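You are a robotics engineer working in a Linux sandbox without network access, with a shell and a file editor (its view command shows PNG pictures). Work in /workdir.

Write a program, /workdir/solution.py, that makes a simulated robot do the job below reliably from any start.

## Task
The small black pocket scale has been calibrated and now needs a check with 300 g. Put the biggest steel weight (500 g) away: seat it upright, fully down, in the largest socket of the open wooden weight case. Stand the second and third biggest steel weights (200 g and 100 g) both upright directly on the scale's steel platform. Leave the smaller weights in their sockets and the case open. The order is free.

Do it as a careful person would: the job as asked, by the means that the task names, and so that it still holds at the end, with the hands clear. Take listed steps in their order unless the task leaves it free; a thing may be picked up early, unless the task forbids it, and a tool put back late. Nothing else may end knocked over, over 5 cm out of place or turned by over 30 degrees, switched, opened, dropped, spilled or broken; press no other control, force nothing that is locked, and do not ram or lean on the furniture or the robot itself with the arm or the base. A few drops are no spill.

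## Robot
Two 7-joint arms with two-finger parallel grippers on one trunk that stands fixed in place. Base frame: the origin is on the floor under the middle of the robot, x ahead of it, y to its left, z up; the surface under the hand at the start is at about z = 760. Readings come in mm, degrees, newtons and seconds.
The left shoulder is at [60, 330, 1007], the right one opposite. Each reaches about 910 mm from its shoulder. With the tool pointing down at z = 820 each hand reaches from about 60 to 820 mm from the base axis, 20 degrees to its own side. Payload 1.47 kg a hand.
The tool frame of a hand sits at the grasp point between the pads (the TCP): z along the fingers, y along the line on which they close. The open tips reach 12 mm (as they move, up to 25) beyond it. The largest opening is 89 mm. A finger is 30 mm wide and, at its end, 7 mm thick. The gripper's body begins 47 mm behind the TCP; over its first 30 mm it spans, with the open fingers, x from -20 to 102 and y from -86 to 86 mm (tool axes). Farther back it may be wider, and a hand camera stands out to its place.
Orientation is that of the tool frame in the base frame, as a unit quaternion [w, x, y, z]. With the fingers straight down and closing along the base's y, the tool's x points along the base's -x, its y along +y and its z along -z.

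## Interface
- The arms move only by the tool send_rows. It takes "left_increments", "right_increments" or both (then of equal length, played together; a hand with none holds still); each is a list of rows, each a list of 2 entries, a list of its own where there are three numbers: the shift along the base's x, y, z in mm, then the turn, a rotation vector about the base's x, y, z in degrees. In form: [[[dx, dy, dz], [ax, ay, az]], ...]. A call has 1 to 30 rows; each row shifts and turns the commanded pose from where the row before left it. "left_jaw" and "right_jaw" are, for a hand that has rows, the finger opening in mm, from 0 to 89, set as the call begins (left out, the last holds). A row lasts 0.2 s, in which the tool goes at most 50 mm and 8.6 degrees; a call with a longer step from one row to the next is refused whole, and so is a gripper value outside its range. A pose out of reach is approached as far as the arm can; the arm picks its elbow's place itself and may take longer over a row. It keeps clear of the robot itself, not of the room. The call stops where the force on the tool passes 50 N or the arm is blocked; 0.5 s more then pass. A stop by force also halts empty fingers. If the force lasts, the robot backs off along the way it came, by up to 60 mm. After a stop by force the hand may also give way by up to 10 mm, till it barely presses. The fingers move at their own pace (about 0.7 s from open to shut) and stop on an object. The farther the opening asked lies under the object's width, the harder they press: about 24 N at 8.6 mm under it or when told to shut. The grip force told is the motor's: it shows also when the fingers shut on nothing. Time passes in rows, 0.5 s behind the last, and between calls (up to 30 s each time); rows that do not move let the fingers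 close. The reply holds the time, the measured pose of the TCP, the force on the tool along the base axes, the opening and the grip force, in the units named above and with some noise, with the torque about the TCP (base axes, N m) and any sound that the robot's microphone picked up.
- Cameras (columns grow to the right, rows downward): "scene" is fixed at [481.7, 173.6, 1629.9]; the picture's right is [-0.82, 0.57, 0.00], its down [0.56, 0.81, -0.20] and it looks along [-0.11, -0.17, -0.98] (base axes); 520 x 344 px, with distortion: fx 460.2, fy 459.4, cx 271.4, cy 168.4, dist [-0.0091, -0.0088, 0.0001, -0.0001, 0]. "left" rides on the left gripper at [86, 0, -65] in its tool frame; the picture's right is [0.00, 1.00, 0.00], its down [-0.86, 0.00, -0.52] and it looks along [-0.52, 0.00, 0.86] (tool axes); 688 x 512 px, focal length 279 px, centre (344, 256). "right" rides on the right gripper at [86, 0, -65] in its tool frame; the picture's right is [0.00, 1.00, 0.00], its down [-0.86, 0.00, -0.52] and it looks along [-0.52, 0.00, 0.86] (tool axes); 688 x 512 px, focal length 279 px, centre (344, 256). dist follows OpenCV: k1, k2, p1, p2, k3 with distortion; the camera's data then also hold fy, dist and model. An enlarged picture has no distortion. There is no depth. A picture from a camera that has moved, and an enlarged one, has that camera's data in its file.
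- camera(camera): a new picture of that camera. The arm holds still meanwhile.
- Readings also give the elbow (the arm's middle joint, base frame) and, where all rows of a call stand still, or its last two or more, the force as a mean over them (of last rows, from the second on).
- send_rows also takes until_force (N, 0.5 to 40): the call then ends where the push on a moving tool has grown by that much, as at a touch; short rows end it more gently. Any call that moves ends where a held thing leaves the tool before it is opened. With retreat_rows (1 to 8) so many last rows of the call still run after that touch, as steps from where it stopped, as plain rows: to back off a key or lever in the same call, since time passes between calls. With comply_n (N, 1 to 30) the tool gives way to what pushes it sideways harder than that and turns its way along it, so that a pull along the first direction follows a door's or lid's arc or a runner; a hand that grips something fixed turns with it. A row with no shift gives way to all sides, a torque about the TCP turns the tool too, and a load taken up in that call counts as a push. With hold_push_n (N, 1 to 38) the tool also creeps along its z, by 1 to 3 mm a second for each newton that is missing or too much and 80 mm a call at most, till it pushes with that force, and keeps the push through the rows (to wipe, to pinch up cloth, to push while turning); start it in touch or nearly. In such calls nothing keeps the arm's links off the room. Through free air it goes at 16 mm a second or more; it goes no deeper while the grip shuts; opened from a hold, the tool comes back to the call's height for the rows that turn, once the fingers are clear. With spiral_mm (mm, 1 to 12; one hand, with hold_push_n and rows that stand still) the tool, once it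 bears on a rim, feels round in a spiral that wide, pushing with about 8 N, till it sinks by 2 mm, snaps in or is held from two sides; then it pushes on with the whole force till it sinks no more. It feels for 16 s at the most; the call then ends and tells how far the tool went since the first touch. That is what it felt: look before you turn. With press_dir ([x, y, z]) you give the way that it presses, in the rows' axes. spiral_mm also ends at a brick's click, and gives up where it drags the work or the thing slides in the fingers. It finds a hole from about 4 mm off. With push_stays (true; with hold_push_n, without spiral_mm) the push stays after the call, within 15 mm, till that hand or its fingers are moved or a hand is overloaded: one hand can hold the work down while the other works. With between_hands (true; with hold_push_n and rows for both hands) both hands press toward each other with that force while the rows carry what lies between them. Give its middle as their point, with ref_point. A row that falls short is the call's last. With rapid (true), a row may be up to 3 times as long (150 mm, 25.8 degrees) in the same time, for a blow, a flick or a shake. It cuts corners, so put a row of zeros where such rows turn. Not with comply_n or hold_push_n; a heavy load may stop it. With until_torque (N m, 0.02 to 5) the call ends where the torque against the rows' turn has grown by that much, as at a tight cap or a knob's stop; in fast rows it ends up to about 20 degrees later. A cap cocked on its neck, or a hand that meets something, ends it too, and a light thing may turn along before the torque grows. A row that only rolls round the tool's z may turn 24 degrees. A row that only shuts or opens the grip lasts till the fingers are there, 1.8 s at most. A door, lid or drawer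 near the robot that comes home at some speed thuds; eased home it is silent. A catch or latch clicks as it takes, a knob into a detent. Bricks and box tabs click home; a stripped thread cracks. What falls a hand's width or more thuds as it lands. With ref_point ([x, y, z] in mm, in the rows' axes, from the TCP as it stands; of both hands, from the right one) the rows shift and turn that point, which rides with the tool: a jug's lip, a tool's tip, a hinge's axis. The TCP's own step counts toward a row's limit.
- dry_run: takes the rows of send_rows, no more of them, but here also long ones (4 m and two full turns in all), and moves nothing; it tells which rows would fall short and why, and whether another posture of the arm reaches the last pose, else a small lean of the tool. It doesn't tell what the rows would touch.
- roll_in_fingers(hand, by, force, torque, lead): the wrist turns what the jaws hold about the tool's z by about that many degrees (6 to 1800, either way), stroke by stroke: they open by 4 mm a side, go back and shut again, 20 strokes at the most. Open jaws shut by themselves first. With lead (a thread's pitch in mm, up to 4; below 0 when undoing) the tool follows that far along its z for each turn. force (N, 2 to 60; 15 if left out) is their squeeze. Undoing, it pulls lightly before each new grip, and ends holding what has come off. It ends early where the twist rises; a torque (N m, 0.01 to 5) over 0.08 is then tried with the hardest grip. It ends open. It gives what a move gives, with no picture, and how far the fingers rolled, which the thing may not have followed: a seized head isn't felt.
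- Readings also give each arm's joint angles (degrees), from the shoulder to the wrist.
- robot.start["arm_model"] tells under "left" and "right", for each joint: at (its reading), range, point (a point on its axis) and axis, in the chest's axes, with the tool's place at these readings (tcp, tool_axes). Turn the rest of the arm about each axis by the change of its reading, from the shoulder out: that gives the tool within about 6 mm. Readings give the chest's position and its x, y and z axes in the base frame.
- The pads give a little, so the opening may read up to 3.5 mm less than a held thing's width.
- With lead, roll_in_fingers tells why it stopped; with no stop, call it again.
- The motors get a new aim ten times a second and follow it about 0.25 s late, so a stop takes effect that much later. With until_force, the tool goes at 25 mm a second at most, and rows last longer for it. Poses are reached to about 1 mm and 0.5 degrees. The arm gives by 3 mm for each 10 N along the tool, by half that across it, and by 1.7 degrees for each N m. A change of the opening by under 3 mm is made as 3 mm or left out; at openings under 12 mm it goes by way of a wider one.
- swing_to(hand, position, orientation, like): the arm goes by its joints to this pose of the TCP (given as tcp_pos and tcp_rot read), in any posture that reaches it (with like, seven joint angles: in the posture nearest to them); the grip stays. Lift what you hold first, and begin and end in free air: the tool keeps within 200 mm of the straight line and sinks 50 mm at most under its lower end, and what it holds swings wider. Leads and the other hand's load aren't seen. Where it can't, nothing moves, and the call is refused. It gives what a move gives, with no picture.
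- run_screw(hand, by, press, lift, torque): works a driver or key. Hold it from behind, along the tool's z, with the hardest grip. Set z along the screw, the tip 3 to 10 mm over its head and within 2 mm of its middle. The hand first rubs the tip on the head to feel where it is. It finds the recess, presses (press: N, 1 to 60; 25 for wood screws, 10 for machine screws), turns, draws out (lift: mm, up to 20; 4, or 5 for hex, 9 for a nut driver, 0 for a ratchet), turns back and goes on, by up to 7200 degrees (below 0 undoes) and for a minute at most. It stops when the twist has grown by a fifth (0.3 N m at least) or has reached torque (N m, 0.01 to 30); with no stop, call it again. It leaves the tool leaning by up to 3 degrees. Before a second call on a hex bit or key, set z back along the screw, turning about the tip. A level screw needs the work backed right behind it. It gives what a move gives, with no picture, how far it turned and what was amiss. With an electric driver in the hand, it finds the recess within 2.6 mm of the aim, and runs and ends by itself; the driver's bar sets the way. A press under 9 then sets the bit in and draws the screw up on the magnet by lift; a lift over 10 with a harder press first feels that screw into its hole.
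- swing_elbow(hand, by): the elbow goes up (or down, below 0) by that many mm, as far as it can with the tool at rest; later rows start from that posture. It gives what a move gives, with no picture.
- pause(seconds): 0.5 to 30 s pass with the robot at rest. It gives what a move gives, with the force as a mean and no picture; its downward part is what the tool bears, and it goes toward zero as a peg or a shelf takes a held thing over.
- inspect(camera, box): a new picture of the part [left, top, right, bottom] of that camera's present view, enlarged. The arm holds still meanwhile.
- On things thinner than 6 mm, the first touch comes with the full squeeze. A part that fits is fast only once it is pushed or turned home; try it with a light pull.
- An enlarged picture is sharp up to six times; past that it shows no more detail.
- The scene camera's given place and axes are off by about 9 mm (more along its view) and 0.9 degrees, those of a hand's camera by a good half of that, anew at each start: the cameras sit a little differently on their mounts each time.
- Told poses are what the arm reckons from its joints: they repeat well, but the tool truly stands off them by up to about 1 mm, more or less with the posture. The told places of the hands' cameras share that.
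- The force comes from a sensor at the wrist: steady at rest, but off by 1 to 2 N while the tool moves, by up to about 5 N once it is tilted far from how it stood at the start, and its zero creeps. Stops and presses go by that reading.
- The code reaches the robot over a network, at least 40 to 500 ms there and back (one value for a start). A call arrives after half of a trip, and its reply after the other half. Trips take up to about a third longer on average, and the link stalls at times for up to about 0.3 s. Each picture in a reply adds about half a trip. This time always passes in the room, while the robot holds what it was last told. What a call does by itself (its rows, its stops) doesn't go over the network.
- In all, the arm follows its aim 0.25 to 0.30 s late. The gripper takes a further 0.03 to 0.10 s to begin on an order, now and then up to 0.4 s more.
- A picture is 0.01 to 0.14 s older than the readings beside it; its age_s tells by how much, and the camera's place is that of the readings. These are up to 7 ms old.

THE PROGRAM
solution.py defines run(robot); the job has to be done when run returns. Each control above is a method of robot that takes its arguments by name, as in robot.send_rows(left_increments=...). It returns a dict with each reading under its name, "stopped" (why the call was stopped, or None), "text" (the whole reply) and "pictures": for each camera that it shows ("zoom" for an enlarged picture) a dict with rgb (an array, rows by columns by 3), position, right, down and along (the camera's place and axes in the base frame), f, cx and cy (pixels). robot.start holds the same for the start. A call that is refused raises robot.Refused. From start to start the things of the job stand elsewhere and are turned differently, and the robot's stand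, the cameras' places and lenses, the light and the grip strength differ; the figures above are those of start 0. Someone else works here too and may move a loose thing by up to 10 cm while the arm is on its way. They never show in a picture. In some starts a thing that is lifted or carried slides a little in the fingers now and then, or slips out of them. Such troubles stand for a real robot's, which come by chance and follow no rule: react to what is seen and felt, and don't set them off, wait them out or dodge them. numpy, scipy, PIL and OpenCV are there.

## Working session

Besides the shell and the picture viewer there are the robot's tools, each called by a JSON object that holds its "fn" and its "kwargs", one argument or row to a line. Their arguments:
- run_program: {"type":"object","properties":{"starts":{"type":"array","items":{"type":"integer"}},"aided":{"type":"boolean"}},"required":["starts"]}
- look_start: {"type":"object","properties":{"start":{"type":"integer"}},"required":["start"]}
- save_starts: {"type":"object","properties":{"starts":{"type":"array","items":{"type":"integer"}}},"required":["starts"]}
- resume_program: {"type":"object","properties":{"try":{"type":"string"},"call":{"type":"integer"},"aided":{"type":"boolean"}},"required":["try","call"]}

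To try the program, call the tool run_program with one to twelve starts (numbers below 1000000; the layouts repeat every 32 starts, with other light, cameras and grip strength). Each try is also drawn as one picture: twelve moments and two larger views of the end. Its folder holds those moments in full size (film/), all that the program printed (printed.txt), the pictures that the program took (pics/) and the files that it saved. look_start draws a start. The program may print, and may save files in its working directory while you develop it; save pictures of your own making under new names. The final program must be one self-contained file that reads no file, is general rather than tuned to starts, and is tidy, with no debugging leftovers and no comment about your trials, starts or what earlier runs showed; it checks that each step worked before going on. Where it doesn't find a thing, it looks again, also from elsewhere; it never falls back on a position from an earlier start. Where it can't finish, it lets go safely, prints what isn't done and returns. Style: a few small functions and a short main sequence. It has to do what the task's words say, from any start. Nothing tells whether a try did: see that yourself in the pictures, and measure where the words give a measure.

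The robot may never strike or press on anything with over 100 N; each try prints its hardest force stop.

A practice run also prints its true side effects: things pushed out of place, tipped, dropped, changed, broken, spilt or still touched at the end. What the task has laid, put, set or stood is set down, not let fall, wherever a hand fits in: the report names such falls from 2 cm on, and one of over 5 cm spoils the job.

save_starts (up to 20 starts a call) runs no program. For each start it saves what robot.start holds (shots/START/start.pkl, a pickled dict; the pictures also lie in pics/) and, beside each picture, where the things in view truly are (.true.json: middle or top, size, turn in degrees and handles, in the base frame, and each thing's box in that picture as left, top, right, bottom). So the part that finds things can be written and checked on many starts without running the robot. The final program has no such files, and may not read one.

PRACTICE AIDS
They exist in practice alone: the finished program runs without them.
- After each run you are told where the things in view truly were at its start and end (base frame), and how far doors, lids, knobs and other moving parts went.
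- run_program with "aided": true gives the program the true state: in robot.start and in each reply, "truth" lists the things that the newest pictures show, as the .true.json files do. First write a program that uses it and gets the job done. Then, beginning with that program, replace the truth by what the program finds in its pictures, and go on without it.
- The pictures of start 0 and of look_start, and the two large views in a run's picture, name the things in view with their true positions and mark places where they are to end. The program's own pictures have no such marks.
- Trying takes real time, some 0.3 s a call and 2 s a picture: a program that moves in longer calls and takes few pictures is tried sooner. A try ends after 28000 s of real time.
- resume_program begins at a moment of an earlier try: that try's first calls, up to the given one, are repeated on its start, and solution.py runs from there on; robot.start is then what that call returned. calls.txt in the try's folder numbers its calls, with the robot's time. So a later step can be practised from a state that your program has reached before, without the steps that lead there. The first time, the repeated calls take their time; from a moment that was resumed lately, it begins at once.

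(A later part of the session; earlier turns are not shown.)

```bash
cd /workdir/dev; cat build.sh; echo ------; cat harness.py 2>/dev/null; echo ------; cat drop.py; echo ------; cat rep.py; echo -----; cat data.py
```

```text
cd /workdir/dev; cat sol.py harness.py $@ > ../solution.py; python -m pyflakes ../solution.py 2>/dev/null | grep -v HOOK
------


# ---- dev harness
import pickle, traceback, time
np.set_printoptions(precision=2, suppress=True, linewidth=200)
_LOG = open("log.txt", "w"); _SHOTS = []; _T = {}
def log(*a): print(*[round(float(x), 2) if isinstance(x, (float, np.floating)) else x for x in a], file=_LOG, flush=True)
def _truth(r):
    for t in r.get("truth") or []:
        c = np.array(t.get("centre", t.get("top"))); n = t["name"]
        if "twenty" in n or "key" in n or "dish" in n: continue
        if n not in _T and "weight" in n or n in _T and (np.abs(c - _T[n]["c"]).max() > 1.5 or abs(t.get("tilt", 0) - _T[n].get("tilt", 0)) > 1): log("      TRUE", n, c, t.get("yaw"), t.get("tilt"))
        t["c"] = c; _T[n] = t
class _Robot:
    def __init__(s, robot): s.robot, s.start, s.Refused, s.last = robot, robot.start, robot.Refused, robot.start; _truth(robot.start)
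    def __getattr__(s, name):
        def call(**kw):
            if "HOOK" in globals():
                r = HOOK(s, name, kw)
                if r is not None: return r
            try: r = getattr(s.robot, name)(**kw)
            except s.Refused as e: log("   REFUSED", name, str(e)[:200]); raise
            side = kw.get("hand") or kw.get("camera") or ("left" if "left_increments" in kw else "right")
            if name in ("camera", "inspect"):
                _truth(r); p = dict(list(r["pictures"].values())[0]); p["png"] = cv2.imencode(".png", p.pop("rgb"))[1]
                if side != "scene": p.update(tcp=np.array(s.last[side + "_tcp_pos"]), rot=np.roll(s.last[side + "_tcp_rot"], -1), width=s.last[side + "_grip_width"])
                p.update(tag=len(_SHOTS), side=side, truth={k: dict(v) for k, v in _T.items()}); _SHOTS.append(p); log("   look", p["tag"])
            elif name == "dry_run": log("   dry", r["text"][:200].replace("\n", " "))
            else:
                s.last = r; opt = {k: v for k, v in kw.items() if "incre" not in k and k != "hand"}
                log(f"   {r['clock']:6.1f} {name[:5]} {side[0]}", r[side + "_tcp_pos"], "F", r[side + "_wrist_force"], "w", r[side + "_grip_width"], opt or "", (r["stopped"] or "")[:75], r["text"][:300] if "spiral_mm" in kw else "")
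                _truth(r)
            return r
        return call
_run = run
def run(robot):
    try: _run(_Robot(robot))
    except Exception: log(traceback.format_exc()); print("CRASH")
    finally: pickle.dump(_SHOTS, open("shots.pkl", "wb"))
------

_rng = np.random.default_rng(int(abs(hash(str(time.time())))) % 10**8)
_drops = {"left": {38: 2, 28: 2, 22: 2}, "budget": None}
def HOOK(s, name, kw):
    if name != "send_rows": return None
    side = "left" if "left_increments" in kw else "right"
    w, rows = s.last[side + "_grip_width"], kw[side + "_increments"]
    if kw.get(side + "_jaw") == 0:
        _drops["budget"] = _rng.uniform(10, 215); return None
    if kw.get(side + "_jaw") is not None or _drops["budget"] is None:
        _drops["budget"] = None; return None
    D = 38 if w > 32 else 28 if w > 23.5 else 22
    if _drops["left"][D] <= 0: return None
    L = np.linalg.norm(rows[0][0]) * (1 if D == 38 else 0.7)
    n = int(_drops["budget"] / max(L, 1e-6))
    if n >= len(rows) or s.last[side + "_tcp_pos"][2] > 890:
        _drops["budget"] -= L * len(rows) * (s.last[side + "_tcp_pos"][2] <= 890); return None
    _drops["left"][D] -= 1; _drops["budget"] = None
    if n: s.robot.send_rows(**{side + "_increments": rows[:n], "until_force": 14})
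    small = [[list(np.array(rows[0][0]) * min(1, 5 / np.linalg.norm(rows[0][0]))), [0, 0, 0]]]
    s.robot.send_rows(**{side + "_increments": small * 2, side + "_jaw": w + 7})
    r = s.robot.send_rows(**{side + "_increments": [[[0, 0, 25], [0, 0, 0]]] * 2})
    r = s.robot.send_rows(**{side + "_increments": [[[0, 0, 0], [0, 0, 0]]] * 2, side + "_jaw": 0})
    log("DROP", D, r[side + "_tcp_pos"]); r["stopped"] = "the held thing left the tool"; s.last = r
    return r
------
import sys,glob,re
for d in sorted(glob.glob(f'/workdir/runs/{sys.argv[1]}_*'),key=lambda d:int(d.split('start')[1])):
    L=open(d+'/log.txt').read().splitlines(); print('==',d.split('/')[-1])
    for l in L:
        if re.search(sys.argv[2] if len(sys.argv)>2 else r'^(calib|table|lower|TROUBLE|STOPPED|load|search|grasp|DROP|Trace|\w+Error)|REFUSED',l): print('  ',l[:170])
-----
import pickle,cv2,numpy as np,glob
def load(d):
    S=pickle.load(open(f'/workdir/runs/{d}/shots.pkl','rb'))
    for s in S: s['rgb']=cv2.imdecode(s['png'],1)
    return S
def mont(ims,cols,out='/workdir/dev/m.png',scale=1):
    ims=[cv2.resize(i,None,fx=scale,fy=scale,interpolation=cv2.INTER_AREA if scale<1 else cv2.INTER_CUBIC) for i in ims]
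    w=max(i.shape[1] for i in ims);h=max(i.shape[0] for i in ims)
    W=np.zeros((h*((len(ims)+cols-1)//cols),w*cols,3),np.uint8)
    for k,i in enumerate(ims):
        if i.ndim==2: i=np.dstack([i]*3)
        W[(k//cols)*h:(k//cols)*h+i.shape[0],(k%cols)*w:(k%cols)*w+i.shape[1]]=i
    cv2.imwrite(out,W[...,::-1])
```

```bash
cd /workdir/dev; python rep.py 015; sed -n 1,200p ../runs/015_start9/log.txt | cut -c1-170 | sed -n 20,75p
```

```text
== 015_start8
   calib [ 0.8  -3.6  -2.3  -0.32  0.38 -0.08] 759.64 1.41 [218, 208, 219]
   table right 15 [569.51  92.91 759.99   0.01] 1.26
   grasp 5.28 7.0 [-15.     0.08   0.  ] 45.76 52
   load 500 g [-0.33 -0.14  0.    0.  ] 0.7 [-0.35  0.02 -0.05 -0.47] 0.71
   lower [ 0.15  0.64 -0.24]
   load 200 g [-1.05 -0.15  0.    0.  ] 0.66 [-0.97 -0.93  2.01 -1.69] 0.85
   lower [-0.06 -0.24 -1.31]
   load 100 g [-0.5   1.03  0.    0.  ] 0.71 [-1.19 -1.76  6.34 -3.67] 0.81
   lower [ 0.65 -0.76  0.93]
== 015_start9
   calib [ 0.93 -0.6   1.39 -0.03  0.36 -0.  ] 758.9 1.84 [172, 163, 180]
   table right 20 [670.53  69.3  760.58  -0.05] 1.31
   grasp 5.28 7.0 [-20.   -0.1   0. ] 45.5 52
   load 500 g [ 0.17 -0.12  0.    0.  ] 0.69 [ 0.09 -7.44 10.1   9.93] 0.81
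   lower [-0.93  0.1  19.48]
   load 500 g [ 0.11 -1.9   0.    0.  ] 0.82 [ 0.04 -1.91  0.03  0.23] 0.82
   lower [ 0.76  0.01 -2.22]
   load 200 g [ 0.02 -0.14  0.    0.  ] 0.71 [ 0.15 -1.5   2.84 -0.18] 1.01
   lower [-0.49 -0.72 -1.8 ]
   load 100 g [0.26 0.16 0.   0.  ] 0.97 [0.28 0.12 0.1  0.05] 0.97
   lower [-0.04  1.07  0.16]
   look 4
calib [ 0.93 -0.6   1.39 -0.03  0.36 -0.  ] 758.9 1.84 [172, 163, 180]
find case [ 670.81 -201.21  758.9    -0.1 ] 1.16
     25.2 send_ r [647.9, 73.3, 934.2] F [-0.1, -0.8, 0.6] w 70.0 {'right_jaw': 70}  
   look 5
find scale [670.95  69.24 758.9    0.  ] 1.42
table right 20 [670.53  69.3  760.58  -0.05] 1.31
     27.1 send_ r [650.9, 69.8, 936.1] F [-0.3, -0.6, 0.8] w 70.0 {'right_jaw': 70}  
   look 6
find scale [670.25  69.16 760.58  -0.09] 1.39
sight 500 g [683.27  69.2  814.64   0.     0.  ] [-0.98  0.07] 1.04
   dry every row is in reach
grasp 5.28 7.0 [-20.   -0.1   0. ] 45.5 52
     29.8 send_ r [677.9, 69.5, 935.2] F [-0.1, -0.5, 0.9] w 70.0 {'right_jaw': 70}  
     31.3 send_ r [677.9, 69.6, 935.5] F [-0.3, -0.6, 1.0] w 52.0 {'right_jaw': 52.0}  
     34.2 send_ r [677.9, 69.5, 884.0] F [-0.3, -0.7, 0.8] w 52.0 {'until_force': 6}  
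   look 7
sight 500 g [683.47  69.11 814.64   0.     0.  ] [-0.79 -0.02] 1.08
     35.7 send_ r [678.0, 69.5, 884.9] F [-0.2, -0.6, 0.7] w 52.0 {'until_force': 6}  
     39.6 send_ r [678.1, 69.7, 841.2] F [-0.1, -0.6, 1.2] w 52.0 {'until_force': 4}  
     41.3 send_ r [678.3, 69.6, 841.4] F [-0.7, -0.8, 1.1] w 38.1 {'right_jaw': 0.0}  
     42.8 send_ r [678.1, 68.9, 857.2] F [0.0, -1.0, -4.2] w 38.1 {'until_force': 14}  
      TRUE calibration weight [684.  69. 830.] -90.0 0
     50.5 send_ r [666.9, -101.4, 857.6] F [-0.1, -0.1, -4.1] w 38.1 {'until_force': 6}  
      TRUE calibration weight [ 672. -101.  831.] -90.0 0
   look 8
load 500 g [ 0.17 -0.12  0.    0.  ] 0.69 [ 0.09 -7.44 10.1   9.93] 0.81
find case [ 669.7  -200.85  760.58   -0.02] 0.63
rim [-0.13 -0.26] 1.36
     52.6 send_ r [666.0, -101.6, 858.3] F [0.1, -0.6, -3.9] w 38.1 {'until_force': 6}  
     53.8 send_ r [666.4, -101.5, 847.3] F [-0.3, -0.5, -3.7] w 38.1 {'until_force': 3}  
      TRUE calibration weight [ 672. -102.  820.] -90.0 0
     55.8 send_ r [666.0, -101.5, 846.0] F [-0.2, -0.8, -1.8] w 38.1 {'until_force': 3} stopped in row 6 (right hand): the force on the tool changed by as much as  
lower [-0.93  0.1  19.48]
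     57.2 send_ r [666.0, -102.0, 858.1] F [-0.1, -0.5, -3.9] w 38.1 {'until_force': 14}  
      TRUE calibration weight [ 672. -102.  831.] -90.0 0
     58.2 send_ r [667.8, -101.9, 859.1] F [-0.3, -0.4, -3.6] w 38.1 {'until_force': 6}  
   look 9
load 500 g [ 0.11 -1.9   0.    0.  ] 0.82 [ 0.04 -1.91  0.03  0.23] 0.82
find case [ 669.78 -200.85  760.58    0.08] 0.68
rim [ 0.07 -0.26] 1.34
     60.2 send_ r [668.1, -101.8, 860.4] F [-0.1, -0.6, -4.0] w 38.1 {'until_force': 6}  
      TRUE calibration weight [ 674. -102.  834.] -90.0 0
     61.6 send_ r [668.6, -101.8, 850.0] F [-0.3, -0.7, -3.6] w 38.1 {'until_force': 3}  
      TRUE calibration weight [ 674. -102.  823.] -90.0 0
     64.1 send_ r [668.3, -102.0, 843.2] F [0.1, -0.6, -3.6] w 38.1 {'until_force': 3}  
      TRUE calibration weight [ 674. -102.  816.] -90.0 0
     67.5 send_ r [668.8, -101.7, 826.2] F [-0.6, -0.8, -1.5] w 38.1 {'until_force': 7} stopped in row 12 (right hand): the force on the tool changed by as much as 
      TRUE calibration weight [ 674. -102.  799.] -90.0 0
lower [ 0.76  0.01 -2.22]
     68.9 send_ r [668.8, -101.7, 826.2] F [-0.1, -0.7, 1.1] w 42.5 {'right_jaw': 42.6}  
     71.0 send_ r [668.2, -102.3, 856.0] F [-0.1, -0.5, 1.1] w 42.5 {'until_force': 14}  
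     72.5 send_ r [668.1, -102.0, 935.2] F [0.1, -0.6, 0.7] w 42.5   
     74.1 send_ r [637.7, -101.7, 935.2] F [-0.1, -0.6, 1.0] w 70.4 {'right_jaw': 70}  
   look 10
find case [ 669.36 -200.77  760.58   -0.05] 0.92
```

```bash
cd /workdir/dev; sh build.sh
```

```text
(no output)
```

{"fn": "run_program", "kwargs": {
  "starts": [1,3,10,15,16,30,2,12],
  "aided": true
}}

```text
start 1: the program ran to its end; ended at 163 s after 93 calls; force stops 0; side effects: none; picture: runs/016_start1/film.png
truly, at the start (base frame, mm): calibration weight middle [634.0, 44.0, 814.0], turned -90.0 degrees; five hundred gram socket top [623.0, -127.0, 766.0], turned -90.0 degrees; two hundred gram weight middle [623.0, -174.0, 790.0], turned -109.0 degrees; pocket scale platform top [634.0, 44.0, 781.0], turned -90.0 degrees; hundred gram weight middle [623.0, -214.0, 788.0], turned -98.0 degrees; tare key middle [571.0, 24.0, 780.0], slid to -0.0 (shut 0.0, open 1.0); mode key middle [578.0, 24.0, 779.0], slid to -0.0 (shut 0.0, open 1.0); pocket scale middle [620.0, 44.0, 771.0], turned -90.0 degrees; case hook middle [581.0, -209.0, 775.0], turned to 70.0 degrees (shut 0.0, open 70.0); fifty gram weight middle [623.0, -248.0, 787.0], turned -87.0 degrees; twenty gram weight middle [623.0, -277.0, 787.0], turned -76.0 degrees; weight case middle [620.0, -226.0, 773.0], turned -90.0 degrees; twenty gram weight middle [623.0, -304.0, 787.0], turned -65.0 degrees; weight case lid middle [690.0, -226.0, 820.0], turned to 92.0 degrees (shut 0.0, open 92.0); ten gram weight middle [623.0, -330.0, 787.0], turned -54.0 degrees; weighing dish middle [755.0, 325.0, 771.0], turned -90.0 degrees
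truly, at the end (base frame, mm): calibration weight middle [623.0, -128.0, 799.0], turned -94.0 degrees; five hundred gram socket top [623.0, -127.0, 766.0], turned -90.0 degrees; two hundred gram weight middle [651.0, 44.0, 806.0], turned -112.0 degrees; pocket scale platform top [634.0, 44.0, 781.0], turned -90.0 degrees; hundred gram weight middle [616.0, 44.0, 801.0], turned -98.0 degrees; tare key middle [571.0, 24.0, 779.0], slid to -0.0 (shut 0.0, open 1.0); mode key middle [578.0, 24.0, 779.0], slid to -0.0 (shut 0.0, open 1.0); power key middle [584.0, 24.0, 779.0], slid to -0.0 (shut 0.0, open 1.0); pocket scale middle [620.0, 44.0, 771.0], turned -90.0 degrees; case hook middle [581.0, -209.0, 775.0], turned to 70.0 degrees (shut 0.0, open 70.0); weight case lid middle [690.0, -226.0, 820.0], turned to 92.0 degrees (shut 0.0, open 92.0); weight case middle [620.0, -226.0, 773.0], turned -90.0 degrees; fifty gram weight middle [623.0, -248.0, 787.0], turned -87.0 degrees; twenty gram weight middle [623.0, -277.0, 787.0], turned -76.0 degrees; woven mat middle [880.0, 30.0, 761.0], its own corners [[715.0, 260.0, 761.0], [715.0, -200.0, 761.0], [1045.0, -200.0, 761.0], [1045.0, 260.0, 761.0]], 100% lying open; twenty gram weight middle [623.0, -304.0, 787.0], turned -65.0 degrees
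truly, parts that move: tare key slides from 0 (shut) to 1 (open) mm: -0 at the start, -0 to -0 on the way, -0 at the end; mode key slides from 0 (shut) to 1 (open) mm: -0 at the start, -0 to -0 on the way, -0 at the end; case hook turns from 0 (shut) to 70 (open) degrees: 70 at the start, 70 to 70 on the way, 70 at the end; weight case lid turns from 0 (shut) to 92 (open) degrees: 92 at the start, 92 to 92 on the way, 92 at the end; tester slider slides from 0 (shut) to 20 (open) mm: 0 at the start, 0 to 0 on the way, 0 at the end; power key slides from 0 (shut) to 1 (open) mm: -0 at the start, -0 to -0 on the way, -0 at the end; right work table drawer slides from 0 (shut) to 661 (open) mm: 0 at the start, 0 to 0 on the way, 0 at the end
Done.

start 3: the program ran to its end; ended at 147 s after 86 calls; force stops 0; side effects: none; picture: runs/016_start3/film.png
truly, at the start (base frame, mm): calibration weight middle [452.0, 100.0, 814.0], turned -90.0 degrees; five hundred gram socket top [441.0, -71.0, 766.0], turned -90.0 degrees; two hundred gram weight middle [441.0, -118.0, 790.0], turned -109.0 degrees; pocket scale platform top [452.0, 100.0, 781.0], turned -90.0 degrees; hundred gram weight middle [441.0, -157.0, 788.0], turned -98.0 degrees; weight case lid middle [509.0, -170.0, 820.0], turned to 92.0 degrees (shut 0.0, open 92.0); fifty gram weight middle [441.0, -191.0, 787.0], turned -87.0 degrees; case hook middle [399.0, -153.0, 775.0], turned to 70.0 degrees (shut 0.0, open 70.0); twenty gram weight middle [441.0, -221.0, 787.0], turned -76.0 degrees; twenty gram weight middle [441.0, -248.0, 787.0], turned -65.0 degrees; weight case middle [438.0, -170.0, 773.0], turned -90.0 degrees; tare key middle [389.0, 80.0, 779.0], slid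 to -0.0 (shut 0.0, open 1.0); mode key middle [396.0, 80.0, 779.0], slid to -0.0 (shut 0.0, open 1.0); power key middle [402.0, 80.0, 779.0], slid to -0.0 (shut 0.0, open 1.0); ten gram weight middle [441.0, -274.0, 787.0], turned -54.0 degrees; pocket scale middle [438.0, 100.0, 771.0], turned -90.0 degrees
truly, at the end (base frame, mm): calibration weight middle [441.0, -71.0, 799.0], turned -90.0 degrees; five hundred gram socket top [441.0, -71.0, 766.0], turned -90.0 degrees; two hundred gram weight middle [470.0, 100.0, 806.0], turned -111.0 degrees; pocket scale platform top [452.0, 100.0, 781.0], turned -90.0 degrees; hundred gram weight middle [432.0, 100.0, 801.0], turned -99.0 degrees; tare key middle [389.0, 80.0, 779.0], slid to -0.0 (shut 0.0, open 1.0); mode key middle [396.0, 80.0, 779.0], slid to -0.0 (shut 0.0, open 1.0); power key middle [402.0, 80.0, 779.0], slid to -0.0 (shut 0.0, open 1.0); pocket scale middle [438.0, 100.0, 771.0], turned -90.0 degrees; case hook middle [400.0, -153.0, 775.0], turned to 70.0 degrees (shut 0.0, open 70.0); weight case lid middle [509.0, -170.0, 820.0], turned to 92.0 degrees (shut 0.0, open 92.0); weight case middle [438.0, -170.0, 773.0], turned -90.0 degrees; fifty gram weight middle [441.0, -192.0, 787.0], turned -87.0 degrees; twenty gram weight middle [441.0, -221.0, 787.0], turned -76.0 degrees; twenty gram weight middle [441.0, -248.0, 787.0], turned -65.0 degrees; ten gram weight middle [441.0, -274.0, 787.0], turned -54.0 degrees
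truly, parts that move: weight case lid turns from 0 (shut) to 92 (open) degrees: 92 at the start, 92 to 92 on the way, 92 at the end; case hook turns from 0 (shut) to 70 (open) degrees: 70 at the start, 70 to 70 on the way, 70 at the end; tare key slides from 0 (shut) to 1 (open) mm: -0 at the start, -0 to -0 on the way, -0 at the end; mode key slides from 0 (shut) to 1 (open) mm: -0 at the start, -0 to -0 on the way, -0 at the end; power key slides from 0 (shut) to 1 (open) mm: -0 at the start, -0 to -0 on the way, -0 at the end
Done.

start 10: the program ran to its end; ended at 148 s after 91 calls; force stops 0; side effects: weight tipped; picture: runs/016_start10/film.png
truly, at the start (base frame, mm): calibration weight middle [584.0, 245.0, 814.0], turned -90.0 degrees; five hundred gram socket top [573.0, 74.0, 766.0], turned -90.0 degrees; two hundred gram weight middle [573.0, 27.0, 790.0], turned -109.0 degrees; pocket scale platform top [584.0, 245.0, 781.0], turned -90.0 degrees; hundred gram weight middle [573.0, -12.0, 788.0], turned -98.0 degrees; weight case lid middle [641.0, -25.0, 820.0], turned to 92.0 degrees (shut 0.0, open 92.0); case hook middle [531.0, -8.0, 775.0], turned to 70.0 degrees (shut 0.0, open 70.0); fifty gram weight middle [573.0, -46.0, 787.0], turned -87.0 degrees; twenty gram weight middle [573.0, -76.0, 787.0], turned -76.0 degrees; twenty gram weight middle [573.0, -103.0, 787.0], turned -65.0 degrees; weight case middle [570.0, -25.0, 773.0], turned -90.0 degrees; ten gram weight middle [573.0, -129.0, 787.0], turned -54.0 degrees; tare key middle [521.0, 225.0, 779.0], slid to -0.0 (shut 0.0, open 1.0); mode key middle [528.0, 225.0, 779.0], slid to -0.0 (shut 0.0, open 1.0); power key middle [534.0, 225.0, 779.0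], slid to -0.0 (shut 0.0, open 1.0); tester slider middle [695.0, -187.0, 777.0], slid to 0.0 (shut 0.0, open 20.0)
truly, at the end (base frame, mm): calibration weight middle [572.0, 74.0, 799.0], turned -87.0 degrees; five hundred gram socket top [573.0, 74.0, 766.0], turned -90.0 degrees; two hundred gram weight middle [602.0, 244.0, 806.0], turned -110.0 degrees; pocket scale platform top [584.0, 245.0, 781.0], turned -90.0 degrees; hundred gram weight middle [510.0, -54.0, 771.0], turned 161.0 degrees; case hook middle [531.0, -8.0, 775.0], turned to 70.0 degrees (shut 0.0, open 70.0); fifty gram weight middle [573.0, -46.0, 787.0], turned -87.0 degrees; weight case middle [570.0, -25.0, 773.0], turned -90.0 degrees; twenty gram weight middle [573.0, -76.0, 787.0], turned -76.0 degrees; twenty gram weight middle [573.0, -103.0, 787.0], turned -65.0 degrees; weight case lid middle [640.0, -25.0, 820.0], turned to 92.0 degrees (shut 0.0, open 92.0); ten gram weight middle [573.0, -129.0, 787.0], turned -54.0 degrees; tare key middle [521.0, 225.0, 780.0], slid to -0.0 (shut 0.0, open 1.0); mode key middle [528.0, 225.0, 780.0], slid to -0.0 (shut 0.0, open 1.0); power key middle [534.0, 225.0, 780.0], slid to -0.0 (shut 0.0, open 1.0); pocket scale middle [570.0, 245.0, 771.0], turned -90.0 degrees
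truly, parts that move: weight case lid turns from 0 (shut) to 92 (open) degrees: 92 at the start, 92 to 92 on the way, 92 at the end; case hook turns from 0 (shut) to 70 (open) degrees: 70 at the start, 70 to 70 on the way, 70 at the end; tare key slides from 0 (shut) to 1 (open) mm: -0 at the start, -0 to -0 on the way, -0 at the end; mode key slides from 0 (shut) to 1 (open) mm: -0 at the start, -0 to -0 on the way, -0 at the end; power key slides from 0 (shut) to 1 (open) mm: -0 at the start, -0 to -0 on the way, -0 at the end; tester slider slides from 0 (shut) to 20 (open) mm: 0 at the start, 0 to 0 on the way, 0 at the end; left work table drawer slides from 0 (shut) to 661 (open) mm: 0 at the start, 0 to 0 on the way, 0 at the end
The 100 g weight: the arm fell short.
The 100 g weight: the arm fell short.
The 100 g weight: it slipped out of the fingers.
The 100 g weight: the arm fell short.
The 100 g weight: the arm fell short.
The 100 g weight: the arm fell short.
The 100 g weight: the arm fell short.
The 100 g weight: the arm fell short.
Stopped: the arm fell short.
Not done: the 500 g weight, the 200 g weight, the 100 g weight

start 15: the program ran to its end; ended at 164 s after 86 calls; force stops 0; side effects: none; picture: runs/016_start15/film.png
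truly, at the start (base frame, mm): calibration weight middle [417.0, 150.0, 814.0], turned -90.0 degrees; five hundred gram socket top [406.0, -21.0, 766.0], turned -90.0 degrees; two hundred gram weight middle [406.0, -68.0, 790.0], turned -109.0 degrees; pocket scale platform top [417.0, 150.0, 781.0], turned -90.0 degrees; hundred gram weight middle [406.0, -107.0, 788.0], turned -98.0 degrees; weight case lid middle [474.0, -120.0, 820.0], turned to 92.0 degrees (shut 0.0, open 92.0); fifty gram weight middle [406.0, -142.0, 787.0], turned -87.0 degrees; twenty gram weight middle [406.0, -171.0, 787.0], turned -76.0 degrees; twenty gram weight middle [406.0, -198.0, 787.0], turned -65.0 degrees; ten gram weight middle [406.0, -224.0, 787.0], turned -54.0 degrees; weight case middle [403.0, -120.0, 773.0], turned -90.0 degrees; case hook middle [364.0, -103.0, 775.0], turned to 70.0 degrees (shut 0.0, open 70.0); power key middle [367.0, 130.0, 780.0], slid to -0.0 (shut 0.0, open 1.0); mode key middle [361.0, 130.0, 779.0], slid to -0.0 (shut 0.0, open 1.0); tare key middle [354.0, 130.0, 779.0], slid to -0.0 (shut 0.0, open 1.0); pocket scale middle [403.0, 150.0, 771.0], turned -90.0 degrees
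truly, at the end (base frame, mm): calibration weight middle [406.0, -22.0, 799.0], turned -90.0 degrees; five hundred gram socket top [406.0, -21.0, 766.0], turned -90.0 degrees; two hundred gram weight middle [436.0, 151.0, 806.0], turned -110.0 degrees; pocket scale platform top [417.0, 150.0, 781.0], turned -90.0 degrees; hundred gram weight middle [398.0, 150.0, 801.0], turned -98.0 degrees; tare key middle [354.0, 130.0, 779.0], slid to -0.0 (shut 0.0, open 1.0); mode key middle [361.0, 130.0, 779.0], slid to -0.0 (shut 0.0, open 1.0); power key middle [367.0, 130.0, 779.0], slid to -0.0 (shut 0.0, open 1.0); pocket scale middle [403.0, 150.0, 771.0], turned -90.0 degrees; case hook middle [364.0, -103.0, 775.0], turned to 70.0 degrees (shut 0.0, open 70.0); weight case lid middle [474.0, -120.0, 820.0], turned to 92.0 degrees (shut 0.0, open 92.0); weight case middle [403.0, -120.0, 773.0], turned -90.0 degrees; fifty gram weight middle [406.0, -142.0, 787.0], turned -87.0 degrees; twenty gram weight middle [406.0, -171.0, 787.0], turned -76.0 degrees; twenty gram weight middle [406.0, -198.0, 787.0], turned -65.0 degrees; wash bowl middle [500.0, -555.0, 788.0], turned -90.0 degrees
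truly, parts that move: weight case lid turns from 0 (shut) to 92 (open) degrees: 92 at the start, 92 to 92 on the way, 92 at the end; case hook turns from 0 (shut) to 70 (open) degrees: 70 at the start, 70 to 70 on the way, 70 at the end; power key slides from 0 (shut) to 1 (open) mm: -0 at the start, -0 to -0 on the way, -0 at the end; mode key slides from 0 (shut) to 1 (open) mm: -0 at the start, -0 to -0 on the way, -0 at the end; tare key slides from 0 (shut) to 1 (open) mm: -0 at the start, -0 to -0 on the way, -0 at the end
Done.

start 16: the program ran to its end; ended at 183 s after 86 calls; force stops 0; side effects: none; picture: runs/016_start16/film.png
truly, at the start (base frame, mm): calibration weight middle [684.0, 80.0, 814.0], turned -90.0 degrees; five hundred gram socket top [673.0, -91.0, 766.0], turned -90.0 degrees; two hundred gram weight middle [673.0, -138.0, 790.0], turned -109.0 degrees; pocket scale platform top [684.0, 80.0, 781.0], turned -90.0 degrees; hundred gram weight middle [673.0, -177.0, 788.0], turned -98.0 degrees; pocket scale middle [670.0, 80.0, 771.0], turned -90.0 degrees
truly, at the end (base frame, mm): calibration weight middle [673.0, -90.0, 799.0], turned -90.0 degrees; five hundred gram socket top [673.0, -91.0, 766.0], turned -90.0 degrees; two hundred gram weight middle [702.0, 81.0, 806.0], turned -109.0 degrees; pocket scale platform top [684.0, 80.0, 781.0], turned -90.0 degrees; hundred gram weight middle [666.0, 81.0, 801.0], turned -97.0 degrees; tare key middle [621.0, 60.0, 779.0], slid to -0.0 (shut 0.0, open 1.0); mode key middle [628.0, 60.0, 779.0], slid to -0.0 (shut 0.0, open 1.0); power key middle [634.0, 60.0, 779.0], slid to -0.0 (shut 0.0, open 1.0); pocket scale middle [670.0, 80.0,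 771.0], turned -90.0 degrees; case hook middle [631.0, -173.0, 775.0], turned to 70.0 degrees (shut 0.0, open 70.0); weight case lid middle [741.0, -190.0, 820.0], turned to 92.0 degrees (shut 0.0, open 92.0); weight case middle [670.0, -190.0, 773.0], turned -90.0 degrees; weighing dish middle [805.0, 275.0, 771.0], turned -90.0 degrees; fifty gram weight middle [673.0, -211.0, 787.0], turned -87.0 degrees; twenty gram weight middle [673.0, -241.0, 787.0], turned -76.0 degrees; twenty gram weight middle [673.0, -268.0, 787.0], turned -65.0 degrees
truly, parts that move: case hook turns from 0 (shut) to 70 (open) degrees: 70 at the start, 70 to 70 on the way, 70 at the end; weight case lid turns from 0 (shut) to 92 (open) degrees: 92 at the start, 92 to 92 on the way, 92 at the end; tare key slides from 0 (shut) to 1 (open) mm: -0 at the start, -0 to -0 on the way, -0 at the end; mode key slides from 0 (shut) to 1 (open) mm: -0 at the start, -0 to -0 on the way, -0 at the end; power key slides from 0 (shut) to 1 (open) mm: -0 at the start, -0 to -0 on the way, -0 at the end; right work table drawer slides from 0 (shut) to 661 (open) mm: 0 at the start, 0 to 0 on the way, 0 at the end; left work table drawer slides from 0 (shut) to 661 (open) mm: 0 at the start, 0 to 0 on the way, 0 at the end
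Done.

start 30: the program ran to its end; ended at 203 s after 124 calls; force stops 0; side effects: none; picture: runs/016_start30/film.png
truly, at the start (base frame, mm): calibration weight middle [534.0, 139.0, 814.0], turned -90.0 degrees; five hundred gram socket top [523.0, -32.0, 766.0], turned -90.0 degrees; two hundred gram weight middle [523.0, -79.0, 790.0], turned -109.0 degrees; pocket scale platform top [534.0, 139.0, 781.0], turned -90.0 degrees; hundred gram weight middle [523.0, -119.0, 788.0], turned -98.0 degrees; tare key middle [471.0, 119.0, 779.0], slid to -0.0 (shut 0.0, open 1.0); mode key middle [478.0, 119.0, 780.0], slid to -0.0 (shut 0.0, open 1.0); power key middle [484.0, 119.0, 780.0], slid to -0.0 (shut 0.0, open 1.0); pocket scale middle [520.0, 139.0, 771.0], turned -90.0 degrees; case hook middle [481.0, -114.0, 775.0], turned to 70.0 degrees (shut 0.0, open 70.0); fifty gram weight middle [523.0, -153.0, 787.0], turned -87.0 degrees; weight case lid middle [590.0, -131.0, 820.0], turned to 92.0 degrees (shut 0.0, open 92.0); twenty gram weight middle [523.0, -182.0, 787.0], turned -76.0 degrees; weight case middle [520.0, -131.0, 773.0], turned -90.0 degrees; twenty gram weight middle [523.0, -209.0, 787.0], turned -65.0 degrees; ten gram weight middle [523.0, -235.0, 787.0], turned -54.0 degrees
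truly, at the end (base frame, mm): calibration weight middle [529.0, 49.0, 779.0], turned -2.0 degrees; five hundred gram socket top [523.0, -32.0, 766.0], turned -90.0 degrees; two hundred gram weight middle [523.0, -79.0, 790.0], turned -109.0 degrees; pocket scale platform top [534.0, 139.0, 781.0], turned -90.0 degrees; hundred gram weight middle [523.0, -119.0, 788.0], turned -98.0 degrees; power key middle [484.0, 119.0, 780.0], slid to -0.0 (shut 0.0, open 1.0); mode key middle [478.0, 119.0, 780.0], slid to -0.0 (shut 0.0, open 1.0); tare key middle [471.0, 119.0, 780.0], slid to -0.0 (shut 0.0, open 1.0); pocket scale middle [520.0, 139.0, 771.0], turned -90.0 degrees; case hook middle [481.0, -114.0, 775.0], turned to 70.0 degrees (shut 0.0, open 70.0); weight case lid middle [590.0, -131.0, 820.0], turned to 92.0 degrees (shut 0.0, open 92.0); weight case middle [520.0, -131.0, 773.0], turned -90.0 degrees; fifty gram weight middle [523.0, -153.0, 787.0], turned -87.0 degrees; twenty gram weight middle [523.0, -182.0, 787.0], turned -76.0 degrees; twenty gram weight middle [523.0, -209.0, 787.0], turned -65.0 degrees; tester slider middle [644.0, -187.0, 777.0], slid to 0.0 (shut 0.0, open 20.0)
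truly, parts that move: tare key slides from 0 (shut) to 1 (open) mm: -0 at the start, -0 to -0 on the way, -0 at the end; mode key slides from 0 (shut) to 1 (open) mm: -0 at the start, -0 to -0 on the way, -0 at the end; power key slides from 0 (shut) to 1 (open) mm: -0 at the start, -0 to -0 on the way, -0 at the end; case hook turns from 0 (shut) to 70 (open) degrees: 70 at the start, 70 to 70 on the way, 70 at the end; weight case lid turns from 0 (shut) to 92 (open) degrees: 92 at the start, 92 to 92 on the way, 92 at the end; tester slider slides from 0 (shut) to 20 (open) mm: 0 at the start, 0 to 0 on the way, 0 at the end
The 500 g weight: something was in the way.
The 500 g weight: it was not there at the last look.
The 500 g weight: it was not there at the last look.
The 500 g weight: it was not there at the last look.
The 500 g weight: it slipped out of the fingers.
The 500 g weight: the arm fell short.
The 500 g weight: the fingers did not close on it.
The 500 g weight: it was not there at the last look.
Not done: the 500 g weight, the 200 g weight, the 100 g weight

start 2: the program ran to its end; ended at 149 s after 92 calls; force stops 0; side effects: none; picture: runs/016_start2/film.png
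truly, at the start (base frame, mm): calibration weight middle [684.0, 58.0, 814.0], turned -90.0 degrees; five hundred gram socket top [673.0, -113.0, 766.0], turned -90.0 degrees; two hundred gram weight middle [673.0, -160.0, 790.0], turned -109.0 degrees; pocket scale platform top [684.0, 58.0, 781.0], turned -90.0 degrees; hundred gram weight middle [673.0, -200.0, 788.0], turned -98.0 degrees; case hook middle [631.0, -195.0, 775.0], turned to 70.0 degrees (shut 0.0, open 70.0); fifty gram weight middle [673.0, -234.0, 787.0], turned -87.0 degrees
truly, at the end (base frame, mm): calibration weight middle [674.0, -113.0, 799.0], turned -90.0 degrees; five hundred gram socket top [673.0, -113.0, 766.0], turned -90.0 degrees; two hundred gram weight middle [701.0, 59.0, 806.0], turned -109.0 degrees; pocket scale platform top [684.0, 58.0, 781.0], turned -90.0 degrees; hundred gram weight middle [666.0, 58.0, 801.0], turned -98.0 degrees; tare key middle [621.0, 38.0, 779.0], slid to -0.0 (shut 0.0, open 1.0); mode key middle [628.0, 38.0, 779.0], slid to -0.0 (shut 0.0, open 1.0); power key middle [634.0, 38.0, 779.0], slid to -0.0 (shut 0.0, open 1.0); pocket scale middle [670.0, 58.0, 771.0], turned -90.0 degrees; case hook middle [631.0, -195.0, 775.0], turned to 70.0 degrees (shut 0.0, open 70.0); weight case lid middle [740.0, -212.0, 820.0], turned to 92.0 degrees (shut 0.0, open 92.0); weight case middle [670.0, -212.0, 773.0], turned -90.0 degrees; fifty gram weight middle [673.0, -234.0, 787.0], turned -87.0 degrees; twenty gram weight middle [673.0, -263.0, 787.0], turned -76.0 degrees; woven mat middle [930.0, 80.0, 761.0], its own corners [[765.0, 310.0, 761.0], [765.0, -150.0, 761.0], [1095.0, -150.0, 761.0], [1095.0, 310.0, 761.0]], 100% lying open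; twenty gram weight middle [673.0, -290.0, 787.0], turned -65.0 degrees
truly, parts that move: case hook turns from 0 (shut) to 70 (open) degrees: 70 at the start, 70 to 70 on the way, 70 at the end; weight case lid turns from 0 (shut) to 92 (open) degrees: 92 at the start, 92 to 92 on the way, 92 at the end; tester slider slides from 0 (shut) to 20 (open) mm: 0 at the start, 0 to 0 on the way, 0 at the end; tare key slides from 0 (shut) to 1 (open) mm: -0 at the start, -0 to -0 on the way, -0 at the end; mode key slides from 0 (shut) to 1 (open) mm: -0 at the start, -0 to -0 on the way, -0 at the end; power key slides from 0 (shut) to 1 (open) mm: -0 at the start, -0 to -0 on the way, -0 at the end; right work table drawer slides from 0 (shut) to 661 (open) mm: 0 at the start, 0 to 0 on the way, 0 at the end
Done.

start 12: the program ran to its end; ended at 155 s after 86 calls; force stops 0; side effects: none; picture: runs/016_start12/film.png
truly, at the start (base frame, mm): calibration weight middle [584.0, 230.0, 814.0], turned -90.0 degrees; five hundred gram socket top [573.0, 59.0, 766.0], turned -90.0 degrees; two hundred gram weight middle [573.0, 12.0, 790.0], turned -109.0 degrees; pocket scale platform top [584.0, 230.0, 781.0], turned -90.0 degrees; hundred gram weight middle [573.0, -28.0, 788.0], turned -98.0 degrees; weight case lid middle [641.0, -40.0, 820.0], turned to 92.0 degrees (shut 0.0, open 92.0); twenty gram weight middle [573.0, -91.0, 787.0], turned -76.0 degrees; fifty gram weight middle [573.0, -62.0, 787.0], turned -87.0 degrees; twenty gram weight middle [573.0, -118.0, 787.0], turned -65.0 degrees; ten gram weight middle [573.0, -144.0, 787.0], turned -54.0 degrees; case hook middle [531.0, -23.0, 775.0], turned to 70.0 degrees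 (shut 0.0, open 70.0); weight case middle [570.0, -40.0, 773.0], turned -90.0 degrees; tare key middle [521.0, 210.0, 780.0], slid to -0.0 (shut 0.0, open 1.0); mode key middle [528.0, 210.0, 779.0], slid to -0.0 (shut 0.0, open 1.0); power key middle [534.0, 210.0, 779.0], slid to -0.0 (shut 0.0, open 1.0); pocket scale middle [570.0, 230.0, 771.0], turned -90.0 degrees
truly, at the end (base frame, mm): calibration weight middle [574.0, 58.0, 799.0], turned -90.0 degrees; five hundred gram socket top [573.0, 59.0, 766.0], turned -90.0 degrees; two hundred gram weight middle [602.0, 230.0, 806.0], turned -110.0 degrees; pocket scale platform top [584.0, 230.0, 781.0], turned -90.0 degrees; hundred gram weight middle [565.0, 229.0, 801.0], turned -98.0 degrees; tare key middle [521.0, 210.0, 779.0], slid to -0.0 (shut 0.0, open 1.0); mode key middle [528.0, 210.0, 779.0], slid to -0.0 (shut 0.0, open 1.0); power key middle [534.0, 210.0, 779.0], slid to -0.0 (shut 0.0, open 1.0); pocket scale middle [570.0, 230.0, 771.0], turned -90.0 degrees; case hook middle [531.0, -23.0, 775.0], turned to 70.0 degrees (shut 0.0, open 70.0); weighing dish middle [705.0, 375.0, 771.0], turned -90.0 degrees; weight case lid middle [641.0, -40.0, 820.0], turned to 92.0 degrees (shut 0.0, open 92.0); weight case middle [570.0, -40.0, 773.0], turned -90.0 degrees; fifty gram weight middle [573.0, -62.0, 787.0], turned -87.0 degrees; twenty gram weight middle [573.0, -91.0, 787.0], turned -76.0 degrees; small weighing dish middle [800.0, 375.0, 768.0], turned -90.0 degrees
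truly, parts that move: weight case lid turns from 0 (shut) to 92 (open) degrees: 92 at the start, 92 to 92 on the way, 92 at the end; case hook turns from 0 (shut) to 70 (open) degrees: 70 at the start, 70 to 70 on the way, 70 at the end; tare key slides from 0 (shut) to 1 (open) mm: -0 at the start, -0 to -0 on the way, -0 at the end; mode key slides from 0 (shut) to 1 (open) mm: -0 at the start, -0 to -0 on the way, -0 at the end; power key slides from 0 (shut) to 1 (open) mm: -0 at the start, -0 to -0 on the way, -0 at the end; tester slider slides from 0 (shut) to 20 (open) mm: 0 at the start, 0 to 0 on the way, 0 at the end
Done.
```

```bash
cd /workdir/dev; python rep.py 016 '^(table|lower|TROUBLE|STOPPED|load|search|grasp|DROP|Trace|\w+Error)|REFUSED'
```

```text
== 016_start1
   table right 15 [619.61  43.26 759.18  -0.22] 1.21
   grasp 5.28 7.0 [-15.    -0.08  -0.  ] 45.76 52
   load 500 g [-0.56 -1.87  0.    0.  ] 0.85 [-0.56 -1.43 -0.67 -0.14] 0.88
   lower [-0.05 -0.91  0.03]
   load 200 g [ 0.63 -0.63  0.    0.  ] 0.45 [ 0.58 -1.44  1.83 -4.5 ] 0.69
   load 200 g [-0.51 -0.34  0.    0.  ] 0.74 [-0.48 -0.18 -0.39  0.33] 0.75
   lower [ 0.08 -0.79 -0.39]
   load 100 g [0.22 0.87 0.   0.  ] 0.69 [-0.25 -1.62  5.77 -6.78] 0.73
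   lower [-0.02 -0.17  0.97]
== 016_start2
   table right 15 [670.15  58.16 758.55  -0.23] 1.34
   grasp 5.28 7.0 [-15.    -0.07   0.  ] 45.76 52
   load 500 g [-0.07  0.87  0.    0.  ] 0.78 [-0.15  1.61 -1.11 -0.34] 0.86
   lower [ 0.19  0.69 20.37]
   load 500 g [-0.18  0.32  0.    0.  ] 0.73 [-0.28  0.8  -1.31  0.67] 0.84
   lower [-0.02 -0.13  0.79]
   load 200 g [-0.5  0.6  0.   0. ] 0.98 [-0.49  0.88 -0.1  -1.12] 1.02
   lower [-0.12  0.81  0.5 ]
   load 100 g [0.43 1.28 0.   0.  ] 0.92 [ 0.43  2.72 -1.98 -1.11] 0.97
   lower [ 0.82 -0.07  1.18]
== 016_start3
   table right 15 [437.56  98.55 759.43   0.05] 1.28
   grasp 5.28 7.0 [-15.     0.29   0.  ] 45.76 52
   load 500 g [-0.98  0.74  0.    0.  ] 0.72 [-0.98  0.79 -0.47  0.3 ] 0.74
   lower [0.56 0.05 0.64]
   load 200 g [1.08 0.44 0.   0.  ] 0.84 [ 0.96  0.53 -0.37 -1.17] 0.87
   lower [0.53 0.42 0.64]
   load 100 g [-0.33  1.12  0.    0.  ] 0.74 [-0.13  3.03 -2.53 -1.34] 0.85
   lower [-1.17  0.13  0.92]
== 016_start10
   table left 15 [570.36 244.46 760.    -0.12] 1.4
   grasp 5.28 7.0 [-15.   0.   0.] 45.76 52
   load 500 g [ 0.2  -2.93  0.    0.  ] 0.92 [ 0.21 -2.18 -0.8  -0.71] 0.96
   lower [-0.31 -0.34 -0.23]
   load 200 g [-0.23  0.66  0.    0.  ] 0.82 [-0.31 -0.06  1.15 -0.28] 0.87
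   lower [-0.83 -0.71  0.56]
   TROUBLE 100 g the arm fell short
   TROUBLE 100 g the arm fell short
   TROUBLE 100 g it slipped out of the fingers
   TROUBLE 100 g the arm fell short
   TROUBLE 100 g the arm fell short
   TROUBLE 100 g the arm fell short
   TROUBLE 100 g the arm fell short
   TROUBLE 100 g the arm fell short
   STOPPED the arm fell short
== 016_start12
   table left 15 [571.14 228.74 761.44  -0.16] 1.31
   grasp 5.28 7.0 [-15.    -0.04  -0.  ] 45.76 52
   load 500 g [-0.08 -0.44  0.    0.  ] 0.81 [-0.06 -0.58  0.58 -0.67] 0.9
   lower [ 0.98 -1.03 -1.04]
   load 200 g [ 0.28 -0.34  0.    0.  ] 0.85 [ 0.26 -0.86  0.88 -0.84] 0.94
   lower [-1.03  0.06 -0.24]
   load 100 g [-0.84 -0.41  0.    0.  ] 0.9 [-0.72  0.21 -0.82 -0.78] 0.92
   lower [-1.11 -1.14 -0.4 ]
== 016_start15
   table left 15 [402.88 149.91 759.73  -0.1 ] 1.24
   grasp 5.28 7.0 [-15.    -0.13   0.  ] 45.76 52
   load 500 g [0.26 0.62 0.   0.  ] 0.62 [ 0.28  0.39  0.28 -0.61] 0.64
   lower [-0.08 -0.58  0.42]
   load 200 g [-0.25 -2.4   0.    0.  ] 0.68 [-0.38 -3.27  1.09  1.17] 0.69
   lower [0.32 1.3  0.9 ]
   load 100 g [-0.29  0.62  0.    0.  ] 0.61 [-0.32 -0.64  3.04 -3.74] 0.66
   lower [-0.23 -0.53  0.62]
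== 016_start16
   table right 20 [671.29  80.33 760.3   -0.21] 1.34
   grasp 5.28 7.0 [-20.    -0.31  -0.  ] 45.5 52
   load 500 g [-0.08  0.51  0.    0.  ] 0.77 [ 0.    0.47  0.2  -1.03] 0.82
   lower [0.13 1.   0.31]
   load 200 g [0.62 0.5  0.   0.  ] 0.94 [ 0.54 -0.19  1.35 -0.08] 1.04
   lower [-0.71  0.88  0.4 ]
   load 100 g [0.16 0.33 0.   0.  ] 0.74 [-0.19 -1.05  4.81 -4.15] 0.83
   lower [-0.72  0.02  1.03]
== 016_start30
   table left 15 [520.84 138.82 760.69   0.07] 1.39
   grasp 5.28 7.0 [-15.   0.   0.] 45.76 52
   TROUBLE 500 g something was in the way
   search 500 g [531.31 127.37 787.72  40.52  -0.25] 0.63
   grasp 5.13 3.37 [20.   -0.35  0.  ] 45.47 52
   TROUBLE 500 g it was not there at the last look
   search 500 g [531.7  129.13 787.51  39.28  -0.22] 0.6
   grasp 5.13 3.4 [20.   -0.32 -0.  ] 45.54 52
   TROUBLE 500 g it was not there at the last look
   search 500 g [531.21 129.83 787.95  39.92  -0.26] 0.62
   grasp 5.13 3.71 [20.   -0.37  0.  ] 45.5 52
   TROUBLE 500 g it was not there at the last look
   search 500 g [531.62  53.98 779.16  -1.33 -88.43] 0.63
   grasp 2.88 7.0 [165.   -89.14 180.  ] 33.77 52
   TROUBLE 500 g it slipped out of the fingers
   TROUBLE 500 g the arm fell short
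   search 500 g [530.78 132.1  786.11  49.12   0.61] 0.56
   grasp 3.21 3.29 [0.   0.71 0.  ] 42.64 52
   TROUBLE 500 g the fingers did not close on it
   search 500 g [529.94  48.96 779.39  -4.63 -88.42] 0.61
   grasp 2.88 6.61 [20. 87.  0.] 32.92 52
   TROUBLE 500 g it was not there at the last look
```

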